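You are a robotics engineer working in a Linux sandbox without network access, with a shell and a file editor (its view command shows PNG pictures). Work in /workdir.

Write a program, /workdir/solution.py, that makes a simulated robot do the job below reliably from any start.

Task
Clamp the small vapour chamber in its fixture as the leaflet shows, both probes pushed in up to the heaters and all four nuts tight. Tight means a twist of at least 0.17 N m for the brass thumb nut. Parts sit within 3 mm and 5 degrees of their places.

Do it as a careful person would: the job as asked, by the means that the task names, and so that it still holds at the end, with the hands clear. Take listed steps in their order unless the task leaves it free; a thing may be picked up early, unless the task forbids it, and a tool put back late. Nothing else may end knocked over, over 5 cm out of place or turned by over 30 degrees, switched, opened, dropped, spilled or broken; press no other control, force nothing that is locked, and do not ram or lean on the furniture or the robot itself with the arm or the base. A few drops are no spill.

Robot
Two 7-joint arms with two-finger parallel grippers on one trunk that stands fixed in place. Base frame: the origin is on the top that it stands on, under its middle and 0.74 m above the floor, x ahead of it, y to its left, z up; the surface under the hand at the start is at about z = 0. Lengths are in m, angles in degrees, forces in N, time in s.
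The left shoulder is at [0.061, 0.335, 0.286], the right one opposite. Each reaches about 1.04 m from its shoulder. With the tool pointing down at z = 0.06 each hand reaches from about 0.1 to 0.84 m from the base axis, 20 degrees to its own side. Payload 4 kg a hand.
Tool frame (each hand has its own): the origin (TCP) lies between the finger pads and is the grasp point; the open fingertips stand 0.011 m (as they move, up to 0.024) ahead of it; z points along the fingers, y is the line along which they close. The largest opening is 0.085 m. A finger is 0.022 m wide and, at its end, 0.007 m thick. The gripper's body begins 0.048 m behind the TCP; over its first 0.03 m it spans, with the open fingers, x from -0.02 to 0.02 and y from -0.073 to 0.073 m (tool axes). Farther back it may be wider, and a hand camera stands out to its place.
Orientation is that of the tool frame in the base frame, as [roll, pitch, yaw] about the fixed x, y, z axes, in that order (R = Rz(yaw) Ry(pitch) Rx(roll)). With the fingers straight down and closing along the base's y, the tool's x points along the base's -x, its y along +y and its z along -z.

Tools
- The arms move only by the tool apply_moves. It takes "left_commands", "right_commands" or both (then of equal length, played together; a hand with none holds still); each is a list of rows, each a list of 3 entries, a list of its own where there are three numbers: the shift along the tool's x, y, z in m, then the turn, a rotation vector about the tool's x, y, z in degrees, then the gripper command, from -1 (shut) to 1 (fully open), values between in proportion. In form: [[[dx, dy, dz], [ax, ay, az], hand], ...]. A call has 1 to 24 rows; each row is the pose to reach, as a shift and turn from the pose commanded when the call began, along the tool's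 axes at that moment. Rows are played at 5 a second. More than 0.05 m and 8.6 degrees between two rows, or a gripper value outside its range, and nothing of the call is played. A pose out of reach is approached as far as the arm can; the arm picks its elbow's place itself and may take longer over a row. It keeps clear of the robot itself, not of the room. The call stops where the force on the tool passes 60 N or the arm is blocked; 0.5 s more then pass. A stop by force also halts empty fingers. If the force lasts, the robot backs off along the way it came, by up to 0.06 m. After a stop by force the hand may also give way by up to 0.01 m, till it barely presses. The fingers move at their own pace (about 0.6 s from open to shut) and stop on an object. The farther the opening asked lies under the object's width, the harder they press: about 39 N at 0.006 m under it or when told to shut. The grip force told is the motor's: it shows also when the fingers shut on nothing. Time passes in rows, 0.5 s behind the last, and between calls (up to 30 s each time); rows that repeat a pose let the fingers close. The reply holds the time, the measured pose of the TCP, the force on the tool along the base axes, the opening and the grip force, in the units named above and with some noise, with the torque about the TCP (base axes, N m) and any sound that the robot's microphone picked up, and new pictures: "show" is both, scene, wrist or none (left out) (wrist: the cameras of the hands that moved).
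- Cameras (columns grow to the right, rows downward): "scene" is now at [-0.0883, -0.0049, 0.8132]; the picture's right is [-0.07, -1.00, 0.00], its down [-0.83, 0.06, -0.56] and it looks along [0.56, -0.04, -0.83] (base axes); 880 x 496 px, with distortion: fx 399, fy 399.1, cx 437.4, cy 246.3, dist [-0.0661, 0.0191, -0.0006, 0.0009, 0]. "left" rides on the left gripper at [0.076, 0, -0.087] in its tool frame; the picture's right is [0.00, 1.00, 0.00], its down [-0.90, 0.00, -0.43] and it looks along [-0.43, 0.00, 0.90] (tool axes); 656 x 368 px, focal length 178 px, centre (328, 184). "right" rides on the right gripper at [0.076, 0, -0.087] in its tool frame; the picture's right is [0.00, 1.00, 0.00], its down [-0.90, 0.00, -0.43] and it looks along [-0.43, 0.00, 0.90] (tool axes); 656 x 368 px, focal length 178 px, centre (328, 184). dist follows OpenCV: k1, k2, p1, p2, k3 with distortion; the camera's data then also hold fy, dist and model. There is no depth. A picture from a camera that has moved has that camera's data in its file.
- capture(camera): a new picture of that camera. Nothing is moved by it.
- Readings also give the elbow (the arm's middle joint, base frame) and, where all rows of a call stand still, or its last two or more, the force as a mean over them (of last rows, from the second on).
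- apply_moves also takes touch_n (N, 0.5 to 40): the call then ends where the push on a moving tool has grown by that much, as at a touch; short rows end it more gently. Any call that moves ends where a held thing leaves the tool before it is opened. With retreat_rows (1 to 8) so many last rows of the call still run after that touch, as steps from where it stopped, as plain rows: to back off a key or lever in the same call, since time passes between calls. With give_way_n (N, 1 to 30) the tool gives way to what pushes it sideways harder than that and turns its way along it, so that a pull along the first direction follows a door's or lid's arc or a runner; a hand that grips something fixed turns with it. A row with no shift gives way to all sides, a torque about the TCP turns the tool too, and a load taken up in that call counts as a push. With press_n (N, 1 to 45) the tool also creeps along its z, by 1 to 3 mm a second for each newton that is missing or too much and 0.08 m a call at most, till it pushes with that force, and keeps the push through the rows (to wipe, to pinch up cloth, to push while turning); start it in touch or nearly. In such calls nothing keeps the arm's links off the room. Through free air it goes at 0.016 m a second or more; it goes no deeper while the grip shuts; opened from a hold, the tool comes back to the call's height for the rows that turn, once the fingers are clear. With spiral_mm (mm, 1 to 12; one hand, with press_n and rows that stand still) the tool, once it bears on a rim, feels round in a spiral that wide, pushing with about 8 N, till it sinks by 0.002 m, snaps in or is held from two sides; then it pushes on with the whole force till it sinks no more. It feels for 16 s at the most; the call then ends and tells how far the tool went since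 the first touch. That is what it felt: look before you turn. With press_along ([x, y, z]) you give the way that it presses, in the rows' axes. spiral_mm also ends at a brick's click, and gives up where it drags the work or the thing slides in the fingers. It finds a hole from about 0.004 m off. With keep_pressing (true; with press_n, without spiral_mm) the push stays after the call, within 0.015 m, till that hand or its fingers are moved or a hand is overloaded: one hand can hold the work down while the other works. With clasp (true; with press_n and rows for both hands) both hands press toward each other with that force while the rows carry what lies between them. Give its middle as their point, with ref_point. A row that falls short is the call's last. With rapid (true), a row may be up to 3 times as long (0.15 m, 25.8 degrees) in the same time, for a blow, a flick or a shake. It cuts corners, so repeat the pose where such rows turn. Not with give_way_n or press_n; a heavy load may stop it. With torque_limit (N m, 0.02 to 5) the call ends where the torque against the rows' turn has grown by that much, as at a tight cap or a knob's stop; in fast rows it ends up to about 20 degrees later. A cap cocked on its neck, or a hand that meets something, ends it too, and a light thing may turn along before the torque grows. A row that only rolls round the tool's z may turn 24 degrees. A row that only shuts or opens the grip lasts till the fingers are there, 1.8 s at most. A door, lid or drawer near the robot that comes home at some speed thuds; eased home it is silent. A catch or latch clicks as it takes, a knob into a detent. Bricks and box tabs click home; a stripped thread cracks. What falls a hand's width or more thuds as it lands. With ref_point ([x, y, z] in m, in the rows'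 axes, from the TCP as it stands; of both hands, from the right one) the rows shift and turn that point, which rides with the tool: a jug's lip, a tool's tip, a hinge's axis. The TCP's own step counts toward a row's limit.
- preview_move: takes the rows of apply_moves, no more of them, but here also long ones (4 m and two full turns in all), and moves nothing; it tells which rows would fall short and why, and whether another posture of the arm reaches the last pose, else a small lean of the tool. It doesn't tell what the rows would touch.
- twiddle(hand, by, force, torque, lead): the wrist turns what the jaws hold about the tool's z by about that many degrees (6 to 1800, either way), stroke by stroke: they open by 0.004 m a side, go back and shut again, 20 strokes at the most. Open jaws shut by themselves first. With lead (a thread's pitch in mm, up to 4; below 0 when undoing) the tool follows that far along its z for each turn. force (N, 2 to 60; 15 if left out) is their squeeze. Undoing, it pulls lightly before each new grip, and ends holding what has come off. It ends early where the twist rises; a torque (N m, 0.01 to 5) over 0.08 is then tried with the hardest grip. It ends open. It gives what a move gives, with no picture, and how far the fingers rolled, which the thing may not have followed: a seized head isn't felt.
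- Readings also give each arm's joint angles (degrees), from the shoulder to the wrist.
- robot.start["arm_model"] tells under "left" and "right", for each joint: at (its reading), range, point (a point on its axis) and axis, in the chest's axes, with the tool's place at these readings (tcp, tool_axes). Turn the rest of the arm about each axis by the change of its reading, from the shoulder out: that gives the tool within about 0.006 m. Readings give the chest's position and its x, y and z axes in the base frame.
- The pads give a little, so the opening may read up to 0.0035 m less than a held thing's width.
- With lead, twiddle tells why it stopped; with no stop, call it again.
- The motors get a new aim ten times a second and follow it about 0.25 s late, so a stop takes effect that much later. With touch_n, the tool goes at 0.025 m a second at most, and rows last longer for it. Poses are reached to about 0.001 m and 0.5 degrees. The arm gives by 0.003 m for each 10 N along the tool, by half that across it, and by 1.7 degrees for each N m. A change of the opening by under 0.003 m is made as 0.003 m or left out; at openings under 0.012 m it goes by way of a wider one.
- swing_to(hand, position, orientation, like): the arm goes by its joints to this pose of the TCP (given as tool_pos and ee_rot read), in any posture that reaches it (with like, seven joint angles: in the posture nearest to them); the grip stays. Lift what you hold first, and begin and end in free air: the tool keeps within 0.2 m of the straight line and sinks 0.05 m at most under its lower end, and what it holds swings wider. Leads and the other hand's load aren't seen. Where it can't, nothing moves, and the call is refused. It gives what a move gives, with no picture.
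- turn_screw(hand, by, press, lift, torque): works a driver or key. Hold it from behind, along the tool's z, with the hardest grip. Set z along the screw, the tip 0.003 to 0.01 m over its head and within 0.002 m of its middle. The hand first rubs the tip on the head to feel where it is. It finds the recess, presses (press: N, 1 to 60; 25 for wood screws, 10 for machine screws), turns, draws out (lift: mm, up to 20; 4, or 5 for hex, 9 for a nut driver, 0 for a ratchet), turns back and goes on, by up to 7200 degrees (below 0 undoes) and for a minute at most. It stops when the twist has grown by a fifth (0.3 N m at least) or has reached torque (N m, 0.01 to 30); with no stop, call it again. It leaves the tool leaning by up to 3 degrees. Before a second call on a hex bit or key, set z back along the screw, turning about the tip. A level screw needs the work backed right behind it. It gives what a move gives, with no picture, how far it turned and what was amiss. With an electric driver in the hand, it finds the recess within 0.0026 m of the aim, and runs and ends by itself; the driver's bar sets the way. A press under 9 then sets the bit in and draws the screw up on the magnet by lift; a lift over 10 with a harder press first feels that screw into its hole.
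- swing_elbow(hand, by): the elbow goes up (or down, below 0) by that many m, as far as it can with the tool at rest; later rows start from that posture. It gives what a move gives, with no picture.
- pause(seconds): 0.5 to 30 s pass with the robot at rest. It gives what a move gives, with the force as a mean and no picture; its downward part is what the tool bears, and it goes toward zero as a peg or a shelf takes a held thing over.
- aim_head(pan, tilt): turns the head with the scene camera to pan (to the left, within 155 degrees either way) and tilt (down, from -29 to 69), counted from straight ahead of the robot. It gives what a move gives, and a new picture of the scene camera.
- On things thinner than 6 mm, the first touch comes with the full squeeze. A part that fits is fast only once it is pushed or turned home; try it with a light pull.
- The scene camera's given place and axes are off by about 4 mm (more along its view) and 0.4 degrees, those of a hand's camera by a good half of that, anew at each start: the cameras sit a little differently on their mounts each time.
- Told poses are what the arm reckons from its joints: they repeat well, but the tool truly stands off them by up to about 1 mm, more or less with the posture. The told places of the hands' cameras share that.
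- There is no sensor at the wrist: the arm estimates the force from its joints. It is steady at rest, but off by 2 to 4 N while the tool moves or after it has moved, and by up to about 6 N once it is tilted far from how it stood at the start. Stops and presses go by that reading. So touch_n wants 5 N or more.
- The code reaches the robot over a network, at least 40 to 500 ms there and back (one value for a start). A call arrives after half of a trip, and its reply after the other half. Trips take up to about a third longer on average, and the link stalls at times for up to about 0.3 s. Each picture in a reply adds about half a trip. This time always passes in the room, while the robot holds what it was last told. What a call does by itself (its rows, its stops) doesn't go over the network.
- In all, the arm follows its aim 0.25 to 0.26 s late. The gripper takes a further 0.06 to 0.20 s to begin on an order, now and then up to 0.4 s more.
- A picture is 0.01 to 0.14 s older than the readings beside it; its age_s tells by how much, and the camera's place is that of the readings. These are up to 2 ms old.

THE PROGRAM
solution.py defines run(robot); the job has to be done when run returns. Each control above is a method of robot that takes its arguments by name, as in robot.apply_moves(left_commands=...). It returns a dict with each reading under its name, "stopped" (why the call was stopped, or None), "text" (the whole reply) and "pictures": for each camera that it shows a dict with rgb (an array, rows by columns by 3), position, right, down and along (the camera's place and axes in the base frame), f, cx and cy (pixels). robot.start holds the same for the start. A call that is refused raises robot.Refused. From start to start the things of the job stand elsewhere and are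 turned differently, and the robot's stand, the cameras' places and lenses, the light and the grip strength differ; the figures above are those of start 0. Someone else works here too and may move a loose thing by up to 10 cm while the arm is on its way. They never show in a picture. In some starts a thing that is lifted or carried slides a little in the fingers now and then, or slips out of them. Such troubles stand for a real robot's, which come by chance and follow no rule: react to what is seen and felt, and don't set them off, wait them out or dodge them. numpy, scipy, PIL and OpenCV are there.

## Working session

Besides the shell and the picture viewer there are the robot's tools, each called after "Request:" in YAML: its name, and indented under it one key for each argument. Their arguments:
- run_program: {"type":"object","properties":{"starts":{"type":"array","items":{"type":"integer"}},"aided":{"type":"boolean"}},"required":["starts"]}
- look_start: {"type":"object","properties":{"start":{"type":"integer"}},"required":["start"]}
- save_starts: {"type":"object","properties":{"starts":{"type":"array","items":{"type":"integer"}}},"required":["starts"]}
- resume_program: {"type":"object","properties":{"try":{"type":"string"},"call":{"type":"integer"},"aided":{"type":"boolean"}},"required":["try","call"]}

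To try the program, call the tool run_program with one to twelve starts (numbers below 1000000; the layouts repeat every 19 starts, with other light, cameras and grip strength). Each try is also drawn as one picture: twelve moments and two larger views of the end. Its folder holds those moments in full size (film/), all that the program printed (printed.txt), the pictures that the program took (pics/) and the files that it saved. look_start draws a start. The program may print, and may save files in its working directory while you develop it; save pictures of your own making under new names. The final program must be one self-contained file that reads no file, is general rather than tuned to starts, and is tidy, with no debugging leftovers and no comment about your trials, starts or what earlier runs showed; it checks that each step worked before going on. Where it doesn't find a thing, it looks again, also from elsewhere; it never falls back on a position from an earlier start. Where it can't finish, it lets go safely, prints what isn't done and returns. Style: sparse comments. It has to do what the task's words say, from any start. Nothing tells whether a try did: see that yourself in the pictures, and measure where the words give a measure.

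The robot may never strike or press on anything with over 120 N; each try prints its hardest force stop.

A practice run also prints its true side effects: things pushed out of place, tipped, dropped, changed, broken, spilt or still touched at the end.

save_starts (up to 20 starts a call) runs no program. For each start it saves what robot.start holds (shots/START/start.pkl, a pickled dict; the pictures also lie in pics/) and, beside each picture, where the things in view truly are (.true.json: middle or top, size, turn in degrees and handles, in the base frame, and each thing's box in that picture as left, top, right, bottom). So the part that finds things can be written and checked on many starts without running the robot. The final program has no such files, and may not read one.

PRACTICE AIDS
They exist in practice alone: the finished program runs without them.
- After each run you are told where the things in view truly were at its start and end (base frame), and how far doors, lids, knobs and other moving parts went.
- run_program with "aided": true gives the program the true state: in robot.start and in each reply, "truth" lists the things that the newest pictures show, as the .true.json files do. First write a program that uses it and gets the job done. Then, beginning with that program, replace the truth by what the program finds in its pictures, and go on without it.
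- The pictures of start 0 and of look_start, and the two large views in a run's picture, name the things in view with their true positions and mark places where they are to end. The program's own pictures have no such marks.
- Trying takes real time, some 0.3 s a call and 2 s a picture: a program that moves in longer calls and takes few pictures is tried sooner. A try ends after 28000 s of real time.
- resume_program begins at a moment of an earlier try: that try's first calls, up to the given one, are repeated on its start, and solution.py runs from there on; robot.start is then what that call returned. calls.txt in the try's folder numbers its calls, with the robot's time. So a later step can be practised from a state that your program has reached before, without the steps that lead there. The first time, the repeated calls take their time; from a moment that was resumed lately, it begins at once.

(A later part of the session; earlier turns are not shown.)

```bash
cd /workdir; for s in 484 450 446; do echo "== $s"; grep "twiddle\|insert nut\|PRINT\|press nut" runs/041_start$s/trace.txt | sed "s/the twist at the wrist rose to the torque asked for/TORQUE/; s/'fingers rolled'://; s/'strokes'://; s/   \. twiddle//" | cut -c1-135; done
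```

```text
== 484
 488  638.1 insert nut 1 [-0.3 -0.3  6.2 -0.2  0.2  0.3] 
 489  699.9 None { 880.0,  6} [0.5716, -0.0418, 0.1156] [-1.0, -1.3, -0.5] [0.0, -0.05, -0.06] 0.038
 490  771.5 None { 900.0,  6} [0.5705, -0.0419, 0.1151] [0.2, -0.8, 0.2] [0.11, -0.04, -0.06] 0.0377
 491  834.1 None { 720.0,  5} [0.5718, -0.0419, 0.1158] [1.4, -1.5, -0.3] [0.04, 0.13, -0.02] 0.0371
 492  877.4 TORQUE { 281.0,  4} [0.5713, -0.0422, 0.1166] [-0.2, -0.6, 0.7] [-0.14, -0.09, 0.1] 0.038
 526  912.4 insert nut 2 [-0.6  0.1  6.3 -0.2 -0.   0. ] 
 527  974.9 None { 900.0,  6} [0.4483, -0.0981, 0.1138] [0.5, -0.4, -1.1] [-0.02, 0.05, -0.01] 0.0377
 528 1046.7 None { 900.0,  6} [0.4483, -0.0978, 0.1136] [0.6, -0.7, -1.6] [-0.06, -0.04, -0.08] 0.0377
 529 1086.7 TORQUE { 320.0,  4} [0.4469, -0.0978, 0.1139] [0.7, 0.8, -2.1] [-0.2, 0.06, -0.05] 0.0371
 562 1123.6 insert nut 3 [-0.6 -0.   6.3  0.1 -0.1  0.2] 
 563 1182.4 None { 800.0,  5} [0.5716, -0.0978, 0.1149] [0.5, 0.3, 0.8] [-0.18, 0.09, -0.04] 0.0377
 564 1254.1 None { 900.0,  6} [0.571, -0.0976, 0.1159] [0.2, 0.1, 0.6] [-0.04, 0.09, -0.09] 0.0377
 565 1316.6 None { 720.0,  5} [0.5704, -0.0978, 0.1166] [0.2, 0.7, 0.9] [-0.24, 0.05, -0.05] 0.0371
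 566 1352.0 None { 360.0,  3} [0.57, -0.0989, 0.1168] [-0.6, -0.1, -0.4] [-0.15, -0.01, -0.03] 0.038
 567 1368.1 the grip shut on nothing { 0.0,  0} [0.5707, -0.0967, 0.12] [1.3, -0.5, -0.3] [-0.1, 0.25, 0.14] 0.0
 568 1370.1 the jaws are shut, and hold nothing { 0.0,  0} [0.5707, -0.0966, 0.12] [1.4, -0.3, -0.5] [-0.12, 0.24, 0.15] 0.0
 569 1372.2 the jaws are shut, and hold nothing { 0.0,  0} [0.5707, -0.0966, 0.12] [1.4, -0.4, -0.5] [-0.11, 0.24, 0.14] 0.0
 570 1374.3 the jaws are shut, and hold nothing { 0.0,  0} [0.5707, -0.0966, 0.12] [1.4, -0.4, -0.5] [-0.11, 0.24, 0.15] 0.0
 571 1376.4 the jaws are shut, and hold nothing { 0.0,  0} [0.5707, -0.0966, 0.12] [1.4, -0.4, -0.4] [-0.11, 0.23, 0.15] 0.0
 571 1376.4 PRINT Trying again: the nut 3 does not get tight.
 599 1404.5 insert nut 3 [-0.7 -0.1  0.3  0.   0.1 -0.2] 
 600 1417.8 TORQUE { 38.0,  2} [0.5709, -0.0981, 0.1088] [0.3, -1.4, 0.2] [0.14, -0.13, -0.02] 0.038
 646 1463.2 insert nut 4 [ 0.  -0.2  6.5 -0.  -0.2 -0.3] 
 647 1522.2 None { 800.0,  5} [0.4476, -0.042, 0.1144] [1.1, -0.5, 0.9] [0.08, 0.21, 0.1] 0.0377
 648 1593.8 None { 900.0,  6} [0.4471, -0.0419, 0.1138] [-0.6, 0.5, -1.8] [-0.28, -0.09, -0.02] 0.0377
 649 1672.9 None { 680.0,  7} [0.4471, -0.0424, 0.1143] [0.5, 0.1, 0.1] [-0.09, 0.17, -0.06] 0.0377
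 650 1707.5 None { 360.0,  3} [0.4474, -0.0421, 0.1148] [1.3, -0.3, 1.4] [-0.02, 0.1, -0.08] 0.0377
 651 1743.0 None { 360.0,  3} [0.4465, -0.0417, 0.1165] [1.4, -2.8, 0.2] [0.24, 0.28, -0.02] 0.0368
 652 1780.8 the grip shut on nothing { 130.0,  3} [0.4483, -0.0421, 0.1199] [1.0, -0.6, -1.0] [0.12, 0.27, -0.02] 0.0
 653 1782.9 the jaws are shut, and hold nothing { 0.0,  0} [0.4483, -0.0421, 0.1199] [1.1, -0.5, -1.1] [0.12, 0.29, -0.02] 0.0
 654 1785.0 the jaws are shut, and hold nothing { 0.0,  0} [0.4483, -0.0421, 0.1199] [1.1, -0.5, -1.2] [0.11, 0.28, -0.02] 0.0
 655 1787.1 the jaws are shut, and hold nothing { 0.0,  0} [0.4483, -0.0421, 0.1199] [1.1, -0.6, -1.1] [0.12, 0.28, -0.02] 0.0
 655 1787.1 PRINT Trying again: the nut 4 does not get tight.
 686 1819.5 insert nut 4 [-0.   0.2 -0.  -0.1 -0.2 -0.1] 
 687 1842.5 None { 360.0,  3} [0.4476, -0.0416, 0.11] [0.0, 0.1, 1.3] [-0.14, 0.03, -0.17] 0.0383
 688 1889.2 None { 360.0,  5} [0.4475, -0.0419, 0.1102] [1.5, -1.3, -1.1] [0.09, 0.15, -0.09] 0.0383
 689 1929.8 None { 360.0,  6} [0.4477, -0.0418, 0.1104] [-0.6, -0.3, -0.1] [-0.11, -0.11, -0.02] 0.0383
 690 1942.4 TORQUE { 17.0,  2} [0.4475, -0.0421, 0.1104] [1.4, -0.9, -0.6] [-0.04, 0.11, -0.07] 0.0377
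 713 1966.5 insert nut 1 [-0.1 -0.3 -0.   0.  -0.1  0. ] 
 714 1991.4 None { 360.0,  3} [0.5713, -0.0416, 0.1085] [0.7, -0.1, -0.4] [-0.08, 0.12, -0.25] 0.0377
 715 2027.3 None { 360.0,  3} [0.5713, -0.0404, 0.1097] [-0.6, -0.8, 0.0] [0.06, -0.07, -0.14] 0.0377
 716 2086.9 None { 338.0,  7} [0.5716, -0.0425, 0.11] [0.6, -0.6, 0.1] [-0.02, 0.08, -0.07] 0.0371
 717 2099.2 TORQUE { 2.0,  2} [0.5719, -0.042, 0.11] [-0.4, -1.3, -1.2] [0.09, -0.05, -0.02] 0.0377
 735 2116.8 insert nut 2 [-0.4  0.2  0.1 -0.  -0.1 -0.1] 
 736 2152.7 TORQUE { 342.0,  4} [0.4476, -0.0982, 0.1093] [0.7, 1.5, 0.8] [-0.35, 0.02, -0.05] 0.0377
 753 2169.3 insert nut 3 [-0.4 -0.2 -0.  -0.  -0.2 -0.2] 
 754 2209.4 None { 360.0,  6} [0.5714, -0.098, 0.1093] [-0.3, 0.3, 0.4] [-0.19, -0.11, -0.05] 0.0368
 755 2251.6 None { 360.0,  4} [0.5712, -0.0973, 0.1106] [-0.2, -1.0, -0.2] [0.01, 0.08, -0.07] 0.038
 756 2308.7 TORQUE { 269.0,  7} [0.5713, -0.0981, 0.1103] [0.6, -1.1, -0.2] [0.06, 0.04, -0.04] 0.0377
 773 2325.4 insert nut 4 [-0.2  0.   0.1  0.  -0.  -0.3] 
 774 2366.4 TORQUE { 282.0,  5} [0.4475, -0.0421, 0.109] [1.1, -0.9, -0.5] [-0.03, 0.12, -0.1] 0.038
 793 2384.9 insert nut 1 [-0.1 -0.1 -0.   0.1 -0.1 -0.1] 
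 794 2411.8 None { 360.0,  3} [0.5715, -0.0424, 0.1085] [-1.9, -1.1, 1.3] [0.13, -0.14, -0.04] 0.0368
 795 2452.8 None { 360.0,  4} [0.5712, -0.0417, 0.1087] [1.4, -1.6, 0.0] [0.05, 0.2, -0.09] 0.038
 796 2504.1 None { 360.0,  6} [0.5715, -0.0408, 0.1092] [1.5, -0.1, 0.0] [-0.08, 0.28, -0.08] 0.038
 797 2527.9 TORQUE { 50.0,  3} [0.5718, -0.0421, 0.1097] [1.5, -1.3, -0.7] [0.12, 0.23, -0.14] 0.0377
 814 2544.4 insert nut 2 [-0.3  0.   0.1  0.2  0.1 -0.2] 
 815 2568.9 None { 360.0,  3} [0.4467, -0.0981, 0.1095] [1.6, 0.0, -0.2] [-0.19, 0.28, -0.01] 0.038
 816 2615.2 None { 360.0,  6} [0.4472, -0.0981, 0.1098] [0.5, 0.0, -0.3] [-0.07, 0.09, -0.12] 0.038
 817 2631.3 TORQUE { 69.0,  2} [0.4475, -0.0979, 0.1097] [1.0, 0.7, -0.1] [-0.15, 0.14, -0.08] 0.038
 831 2644.1 insert nut 3 [-0.6  0.1  0.1  0.   0.2 -0.3] 
 832 2681.0 None { 360.0,  5} [0.5714, -0.0984, 0.1091] [0.2, -0.7, 0.0] [-0.12, 0.02, -0.13] 0.0377
 833 2726.2 None { 360.0,  4} [0.5721, -0.0985, 0.1096] [0.1, -1.6, -0.2] [0.16, 0.08, -0.06] 0.0377
 834 2763.7 None { 360.0,  4} [0.5707, -0.0977, 0.1102] [0.3, -0.5, -0.8] [-0.07, 0.08, -0.1] 0.0377
 835 2775.3 TORQUE { 2.0,  2} [0.5706, -0.0973, 0.1102] [1.3, -0.4, 0.0] [0.06, 0.3, -0.17] 0.0368
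 854 2794.2 insert nut 4 [-0.2  0.1  0.1 -0.   0.  -0.2] 
 855 2826.9 TORQUE { 266.0,  4} [0.4481, -0.0426, 0.1086] [1.3, 0.0, -0.5] [-0.15, 0.29, -0.04] 0.038
 880 2850.8 press nut 1 True ('r', np.float64(-0.5), [-0.9, -0.9, 2.7]) work
 887 2859.7 press nut 2 True ('r', np.float64(-0.5), [1.7, 0.2, -0.5]) work
 894 2868.5 press nut 3 True ('r', np.float64(-0.4), [0.2, 0.1, 1.3]) work
 901 2877.4 press nut 4 True ('r', np.float64(-0.5), [0.4, 1.0, -0.1]) work
 901 2877.4 PRINT The stack is built and clamped.
== 450
 228  330.2 PRINT Trying again: the fingers closed to 36 mm on the chamber.
 459  607.7 insert nut 1 [-0.4  0.2  5.9  0.3 -0.2 -0.1] 
 460  669.5 None { 880.0,  6} [0.4293, 0.0419, 0.1126] [0.5, 3.9, 2.1] [-0.67, 0.28, -0.04] 0.0376
 461  740.9 None { 900.0,  6} [0.4294, 0.0421, 0.1094] [0.1, 2.6, 0.5] [-0.3, -0.07, -0.22] 0.0376
 462  809.9 None { 642.0,  6} [0.429, 0.0415, 0.1075] [1.3, 0.6, 2.8] [-0.19, 0.26, 0.02] 0.0376
 463  842.4 TORQUE { 270.0,  4} [0.4289, 0.0422, 0.1082] [2.6, 1.0, 1.4] [-0.24, 0.56, 0.01] 0.0372
 530  929.5 insert nut 2 [ 0.2  0.2  5.8 -0.  -0.1 -0.1] 
 531  991.7 None { 900.0,  6} [0.5535, 0.0979, 0.1133] [2.0, 0.7, 1.0] [-0.13, 0.36, -0.23] 0.0376
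 532 1053.5 None { 850.0,  6} [0.5535, 0.0984, 0.11] [0.2, -1.4, 1.4] [0.12, 0.09, -0.05] 0.0376
 533 1116.8 None { 720.0,  5} [0.5546, 0.0979, 0.108] [1.1, 1.4, 1.7] [-0.19, 0.18, -0.21] 0.0372
 534 1161.9 None { 360.0,  4} [0.5531, 0.0984, 0.1077] [0.2, 3.1, 1.8] [-0.49, 0.02, 0.05] 0.038
 535 1202.8 TORQUE { 295.0,  4} [0.5539, 0.0985, 0.1085] [2.5, 0.4, 1.4] [-0.04, 0.49, -0.08] 0.0376
 595 1271.3 insert nut 3 [-0.3  0.1  5.8 -0.1 -0.   0.1] 
 596 1333.7 None { 900.0,  6} [0.4286, 0.0978, 0.1123] [1.6, 0.8, 1.9] [-0.13, 0.43, -0.14] 0.0376
 597 1393.2 None { 790.0,  5} [0.4295, 0.098, 0.1091] [0.2, 1.0, 2.3] [-0.09, 0.16, -0.11] 0.0376
 598 1456.5 None { 720.0,  5} [0.4296, 0.0978, 0.1077] [0.3, 2.3, 2.5] [-0.44, 0.15, -0.12] 0.0376
 599 1501.7 None { 360.0,  4} [0.4294, 0.0972, 0.1078] [0.1, 1.2, 2.4] [-0.28, 0.01, -0.09] 0.0376
 600 1547.4 None { 360.0,  6} [0.4288, 0.0981, 0.1082] [1.4, 1.0, 2.4] [-0.33, 0.22, -0.18] 0.0369
 601 1601.6 None { 360.0,  7} [0.4289, 0.0975, 0.1089] [0.6, 2.5, 1.3] [-0.38, -0.04, -0.19] 0.0376
 602 1627.6 TORQUE { 90.0,  3} [0.4293, 0.0971, 0.1086] [1.0, -0.8, 1.9] [-0.06, 0.11, 0.0] 0.0376
 648 1696.2 insert nut 4 [-1.  -0.3  6.5 -0.2  0.4  0.1] 
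 649 1758.1 None { 870.0,  6} [0.5525, 0.0421, 0.1138] [1.7, 0.6, -1.1] [-0.21, 0.37, 0.04] 0.0376
 650 1829.6 None { 890.0,  6} [0.5515, 0.0419, 0.1117] [1.1, 0.6, 0.1] [-0.2, 0.37, -0.07] 0.0376
 651 1892.8 None { 720.0,  5} [0.5521, 0.0421, 0.1109] [0.9, -0.6, -1.0] [-0.2, 0.33, -0.11] 0.0372
 652 1927.2 None { 360.0,  3} [0.5524, 0.0416, 0.1104] [-0.1, 0.4, -0.4] [-0.27, 0.18, -0.02] 0.038
 653 1971.2 TORQUE { 281.0,  4} [0.5518, 0.0412, 0.1108] [0.8, 0.7, -0.7] [-0.33, 0.37, 0.11] 0.038
 666 1987.4 insert nut 1 [-0.8  0.8  0.3 -0.   0.  -0.3] 
 667 2011.5 None { 360.0,  3} [0.4283, 0.0408, 0.1096] [-0.7, 1.2, -1.5] [-0.39, 0.12, -0.03] 0.038
 668 2047.2 None { 360.0,  3} [0.4279, 0.0421, 0.1098] [0.5, 1.5, -0.7] [-0.28, 0.34, -0.03] 0.038
 669 2080.2 None { 360.0,  3} [0.4272, 0.0422, 0.1097] [0.2, 1.1, -0.2] [-0.19, 0.24, 0.0] 0.0376
 670 2130.8 TORQUE { 259.0,  5} [0.4277, 0.0418, 0.1094] [1.3, 0.5, -0.6] [-0.21, 0.5, 0.03] 0.0369
 692 2157.6 insert nut 2 [-0.1 -0.  -0.4  0.  -0.1  0. ] 
 693 2193.0 None { 360.0,  4} [0.5533, 0.0982, 0.1107] [2.8, 1.3, 1.9] [-0.23, 0.33, -0.14] 0.0376
 694 2226.2 None { 360.0,  4} [0.5535, 0.0979, 0.1105] [2.2, 0.5, 2.9] [-0.21, 0.3, -0.09] 0.0376
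 695 2269.2 None { 360.0,  5} [0.5531, 0.0979, 0.1105] [-0.2, 2.5, 2.7] [-0.5, 0.11, -0.13] 0.0376
 696 2311.9 TORQUE { 125.0,  6} [0.5534, 0.098, 0.1101] [1.3, 3.3, 1.1] [-0.47, 0.28, -0.18] 0.0369
 711 2327.3 insert nut 3 [-0.3 -0.   0.1 -0.   0.  -0.4] 
 712 2369.4 None { 360.0,  6} [0.4291, 0.0978, 0.1109] [-0.2, 2.2, 0.0] [-0.16, 0.07, -0.1] 0.038
 713 2421.6 TORQUE { 341.0,  7} [0.4294, 0.0986, 0.1113] [0.3, 0.8, 2.8] [-0.18, 0.0, -0.24] 0.038
 734 2442.5 insert nut 4 [-0.2  0.   0.2 -0.1  0.  -0.3] 
 735 2492.8 None { 360.0,  7} [0.5545, 0.0419, 0.11] [0.5, 1.0, 2.0] [-0.27, 0.05, -0.15] 0.038
 736 2527.0 None { 360.0,  3} [0.5542, 0.0423, 0.1101] [0.8, 1.9, 2.3] [-0.25, 0.18, -0.12] 0.038
 737 2571.5 None { 360.0,  4} [0.5538, 0.0432, 0.1106] [1.7, 2.1, 2.9] [-0.41, 0.22, -0.12] 0.038
 738 2631.7 None { 333.0,  7} [0.5535, 0.0435, 0.1104] [0.7, 1.9, 2.1] [-0.26, 0.22, -0.14] 0.0376
 739 2643.2 TORQUE { 2.0,  2} [0.5536, 0.0433, 0.1103] [1.2, 1.4, 1.6] [-0.38, 0.32, -0.29] 0.0376
 754 2658.3 insert nut 1 [-0.3  0.1  0.2 -0.1  0.  -0.2] 
 755 2692.6 None { 360.0,  4} [0.4296, 0.0414, 0.1111] [-0.1, 2.0, 1.8] [-0.51, -0.05, -0.07] 0.0376
 756 2726.8 None { 360.0,  4} [0.4296, 0.041, 0.1118] [0.3, 3.2, 1.3] [-0.55, 0.13, -0.12] 0.0376
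 757 2753.5 TORQUE { 117.0,  4} [0.4295, 0.0414, 0.1117] [1.6, 2.5, 1.2] [-0.4, 0.07, -0.26] 0.0369
 775 2771.5 insert nut 2 [ 0.1  0.2 -0.2  0.  -0.  -0.2] 
 776 2801.9 None { 360.0,  4} [0.553, 0.098, 0.1106] [1.0, 1.2, -0.8] [-0.43, 0.06, -0.05] 0.0369
 777 2834.8 None { 360.0,  3} [0.554, 0.0982, 0.111] [0.6, 1.7, 1.3] [-0.24, 0.06, -0.19] 0.038
 778 2883.9 TORQUE { 298.0,  5} [0.5531, 0.0979, 0.1109] [-1.1, 0.5, 2.9] [-0.13, -0.11, -0.08] 0.0376
 793 2898.6 insert nut 3 [-0.3 -0.1  0.1 -0.   0.  -0.3] 
 794 2952.9 None { 360.0,  7} [0.4294, 0.0986, 0.1114] [1.4, 2.8, 1.3] [-0.43, 0.16, -0.18] 0.038
 795 3002.3 None { 360.0,  7} [0.4293, 0.0977, 0.1115] [-0.8, 1.6, 1.0] [-0.18, -0.02, -0.14] 0.038
 796 3062.7 None { 360.0,  8} [0.4292, 0.0976, 0.1127] [0.2, 1.8, 1.2] [-0.28, -0.13, 0.03] 0.038
 797 3115.5 TORQUE { 151.0,  7} [0.4292, 0.0986, 0.1112] [0.7, 1.7, 2.1] [-0.37, 0.21, -0.17] 0.0376
 814 3132.4 insert nut 4 [-0.1  0.3  0.1  0.3 -0.2  0. ] 
 815 3164.7 None { 360.0,  5} [0.5546, 0.0428, 0.1107] [0.9, -0.5, 1.4] [0.14, 0.17, -0.11] 0.038
 816 3208.1 None { 360.0,  5} [0.5539, 0.0422, 0.1108] [-0.1, 2.0, -1.3] [-0.39, 0.03, -0.09] 0.038
 817 3229.7 TORQUE { 18.0,  2} [0.5545, 0.042, 0.1102] [1.1, 1.6, 0.0] [-0.17, 0.08, -0.09] 0.0376
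 841 3253.4 press nut 1 True ('l', np.float64(-1.2), [-0.4, 2.7, 1.7]) work
 848 3262.7 press nut 2 True ('l', np.float64(-0.7), [0.7, 1.6, 2.6]) work
 855 3271.5 press nut 3 True ('l', np.float64(-1.2), [1.5, 1.1, 0.7]) work
 862 3280.7 press nut 4 True ('l', np.float64(-1.1), [-0.1, 2.2, 1.3]) work
 862 3280.7 PRINT The stack is built and clamped.
== 446
 495  760.5 insert nut 1 [ 0.3  0.4  6.6  0.  -0.1  0.1] 
 496  822.5 None { 880.0,  6} [0.572, -0.0421, 0.1118] [1.4, 2.0, 0.9] [-0.57, 0.05, -0.03] 0.0374
 497  895.4 None { 900.0,  6} [0.5723, -0.042, 0.1112] [-1.0, 1.8, 0.8] [-0.28, -0.34, 0.11] 0.0374
 498  943.8 TORQUE { 373.0,  5} [0.5717, -0.0422, 0.1104] [1.0, 0.8, 1.3] [-0.16, -0.01, 0.15] 0.0374
 524  976.0 insert nut 2 [ 0.3 -0.2  6.4 -0.2  0.  -0.4] 
 525 1038.5 None { 900.0,  6} [0.4482, -0.0982, 0.1131] [0.3, 1.4, -0.4] [-0.1, -0.34, 0.02] 0.0371
 526 1109.5 None { 900.0,  6} [0.4477, -0.0979, 0.1105] [-0.9, 1.4, 1.6] [-0.26, -0.51, -0.06] 0.0371
 527 1180.3 TORQUE { 680.0,  6} [0.4479, -0.0978, 0.1099] [-1.3, 2.5, 0.1] [-0.53, -0.49, 0.25] 0.0363
 556 1220.9 insert nut 3 [-0.1  0.5  6.   0.3  0.2 -0.1] 
 557 1281.0 None { 800.0,  5} [0.5724, -0.0981, 0.1149] [0.0, 2.1, -1.2] [-0.32, -0.28, 0.32] 0.0371
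 558 1353.1 None { 900.0,  6} [0.572, -0.0984, 0.1131] [0.6, 2.0, 1.3] [-0.27, -0.15, 0.01] 0.0374
 559 1405.7 TORQUE { 502.0,  5} [0.5719, -0.0981, 0.1134] [-1.5, 1.3, -0.9] [-0.33, -0.5, 0.11] 0.0374
 596 1453.3 insert nut 4 [-0.7 -0.5  6.3  0.  -0.1  0.1] 
 597 1515.7 None { 900.0,  6} [0.448, -0.0418, 0.113] [1.6, 2.3, 1.4] [-0.44, -0.01, 0.18] 0.0371
 598 1575.8 None { 800.0,  5} [0.4486, -0.0423, 0.1117] [1.3, 1.3, -0.4] [-0.26, -0.01, 0.15] 0.0371
 599 1627.0 TORQUE { 476.0,  5} [0.4479, -0.0421, 0.1109] [-0.2, 1.2, 0.2] [-0.24, -0.17, 0.02] 0.0374
 618 1650.1 insert nut 1 [ 0.1 -0.5  0.1  0.  -0.2  0. ] 
 619 1672.5 TORQUE { 58.0,  4} [0.5722, -0.042, 0.1083] [-0.1, 1.7, -1.2] [-0.22, -0.31, 0.12] 0.0374
 633 1688.7 insert nut 2 [-0.3 -0.1  0.2  0.1 -0.1  0.2] 
 634 1701.5 TORQUE { 17.0,  2} [0.4488, -0.0983, 0.1091] [-0.2, 0.9, 0.3] [-0.18, -0.31, 0.27] 0.0374
 652 1722.9 insert nut 3 [-0.2 -0.6 -0.2  0.1 -0.2  0.1] 
 653 1735.9 TORQUE { 17.0,  2} [0.5721, -0.0975, 0.1086] [0.6, 1.9, 0.6] [-0.39, -0.15, 0.08] 0.0374
 667 1752.2 insert nut 4 [-0.3 -0.4  0.4  0.1  0.1  0.2] 
 668 1765.4 TORQUE { 16.0,  2} [0.448, -0.0422, 0.1089] [-2.3, 1.9, -0.8] [-0.26, -0.48, 0.16] 0.0374
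 682 1780.8 insert nut 1 [-0.  -0.5  0.2 -0.1 -0.   0. ] 
 683 1792.8 TORQUE { 2.0,  2} [0.5723, -0.0413, 0.1086] [0.5, 2.6, 2.0] [-0.53, -0.05, 0.09] 0.0374
 699 1811.8 insert nut 2 [-0.1 -0.2  0.3 -0.2 -0.3  0.1] 
 700 1839.6 TORQUE { 193.0,  4} [0.4479, -0.0978, 0.1093] [-0.5, 1.5, 0.1] [-0.21, -0.11, 0.03] 0.0374
 718 1861.3 insert nut 3 [-0.2 -0.7  0.4 -0.2 -0.1 -0.1] 
 719 1875.8 TORQUE { 36.0,  2} [0.572, -0.0982, 0.1087] [1.2, 0.4, -0.7] [-0.11, 0.0, 0.21] 0.0374
 734 1892.8 insert nut 4 [-0.2 -0.2  0.3 -0.2  0.1 -0.2] 
 735 1917.6 TORQUE { 79.0,  4} [0.4482, -0.0421, 0.1092] [-0.4, 1.2, -1.2] [0.0, -0.29, 0.23] 0.0374
 761 1950.7 press nut 1 True ('r', np.float64(-0.3), [0.6, 1.7, 1.8]) work
 768 1961.2 press nut 2 True ('r', np.float64(-0.3), [1.4, 1.9, 1.9]) work
 775 1971.6 press nut 3 True ('r', np.float64(-0.3), [1.0, 2.8, 0.9]) work
 782 1982.0 press nut 4 True ('r', np.float64(-0.3), [-0.4, 2.4, 2.7]) work
 782 1982.0 PRINT The stack is built and clamped.
```

```bash
cd /workdir; grep -c "leant\|hardest" runs/041_*/trace.txt | tr '\n' ' '; grep -n "TROUBLE in gauge\|TROUBLE in go\|not found in its seat\|REFUSED" runs/041_*/trace.txt | cut -c1-160; grep -h "swing_elbow" runs/041_*/calls.txt | wc -l
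```

```text
runs/041_start317/trace.txt:0 runs/041_start404/trace.txt:0 runs/041_start410/trace.txt:0 runs/041_start413/trace.txt:0 runs/041_start428/trace.txt:0 runs/041_start439/trace.txt:0 runs/041_start446/trace.txt:0 runs/041_start450/trace.txt:0 runs/041_start458/trace.txt:0 runs/041_start469/trace.txt:0 runs/041_start484/trace.txt:0 runs/041_start494/trace.txt:0 runs/041_start317/trace.txt:79: 580 1438.2 TROUBLE in go the part has slipped out of the fingers
runs/041_start428/trace.txt:22: 137  228.9 TROUBLE in go the part has slipped out of the fingers
runs/041_start494/trace.txt:25: 193  259.6 TROUBLE in go the part has slipped out of the fingers
runs/041_start494/trace.txt:38: 249  329.9 TROUBLE in go the part has slipped out of the fingers
69
```

```bash
cd /workdir && ls && wc -l src/*.py
```

```text
build.sh
core.py
dv.py
ex1.py
ex2.py
ex3.py
lib0.py
mk.sh
pics
runs
shots
solution.py
src
start0
tmp
tr.sh
vw.py
   291 src/a_geometry.py
   463 src/b_vision.py
   179 src/b_wstudy.py
   230 src/c_motion.py
   196 src/d_plan.py
   179 src/e_bench.py
   608 src/f_job.py
  2146 total
```

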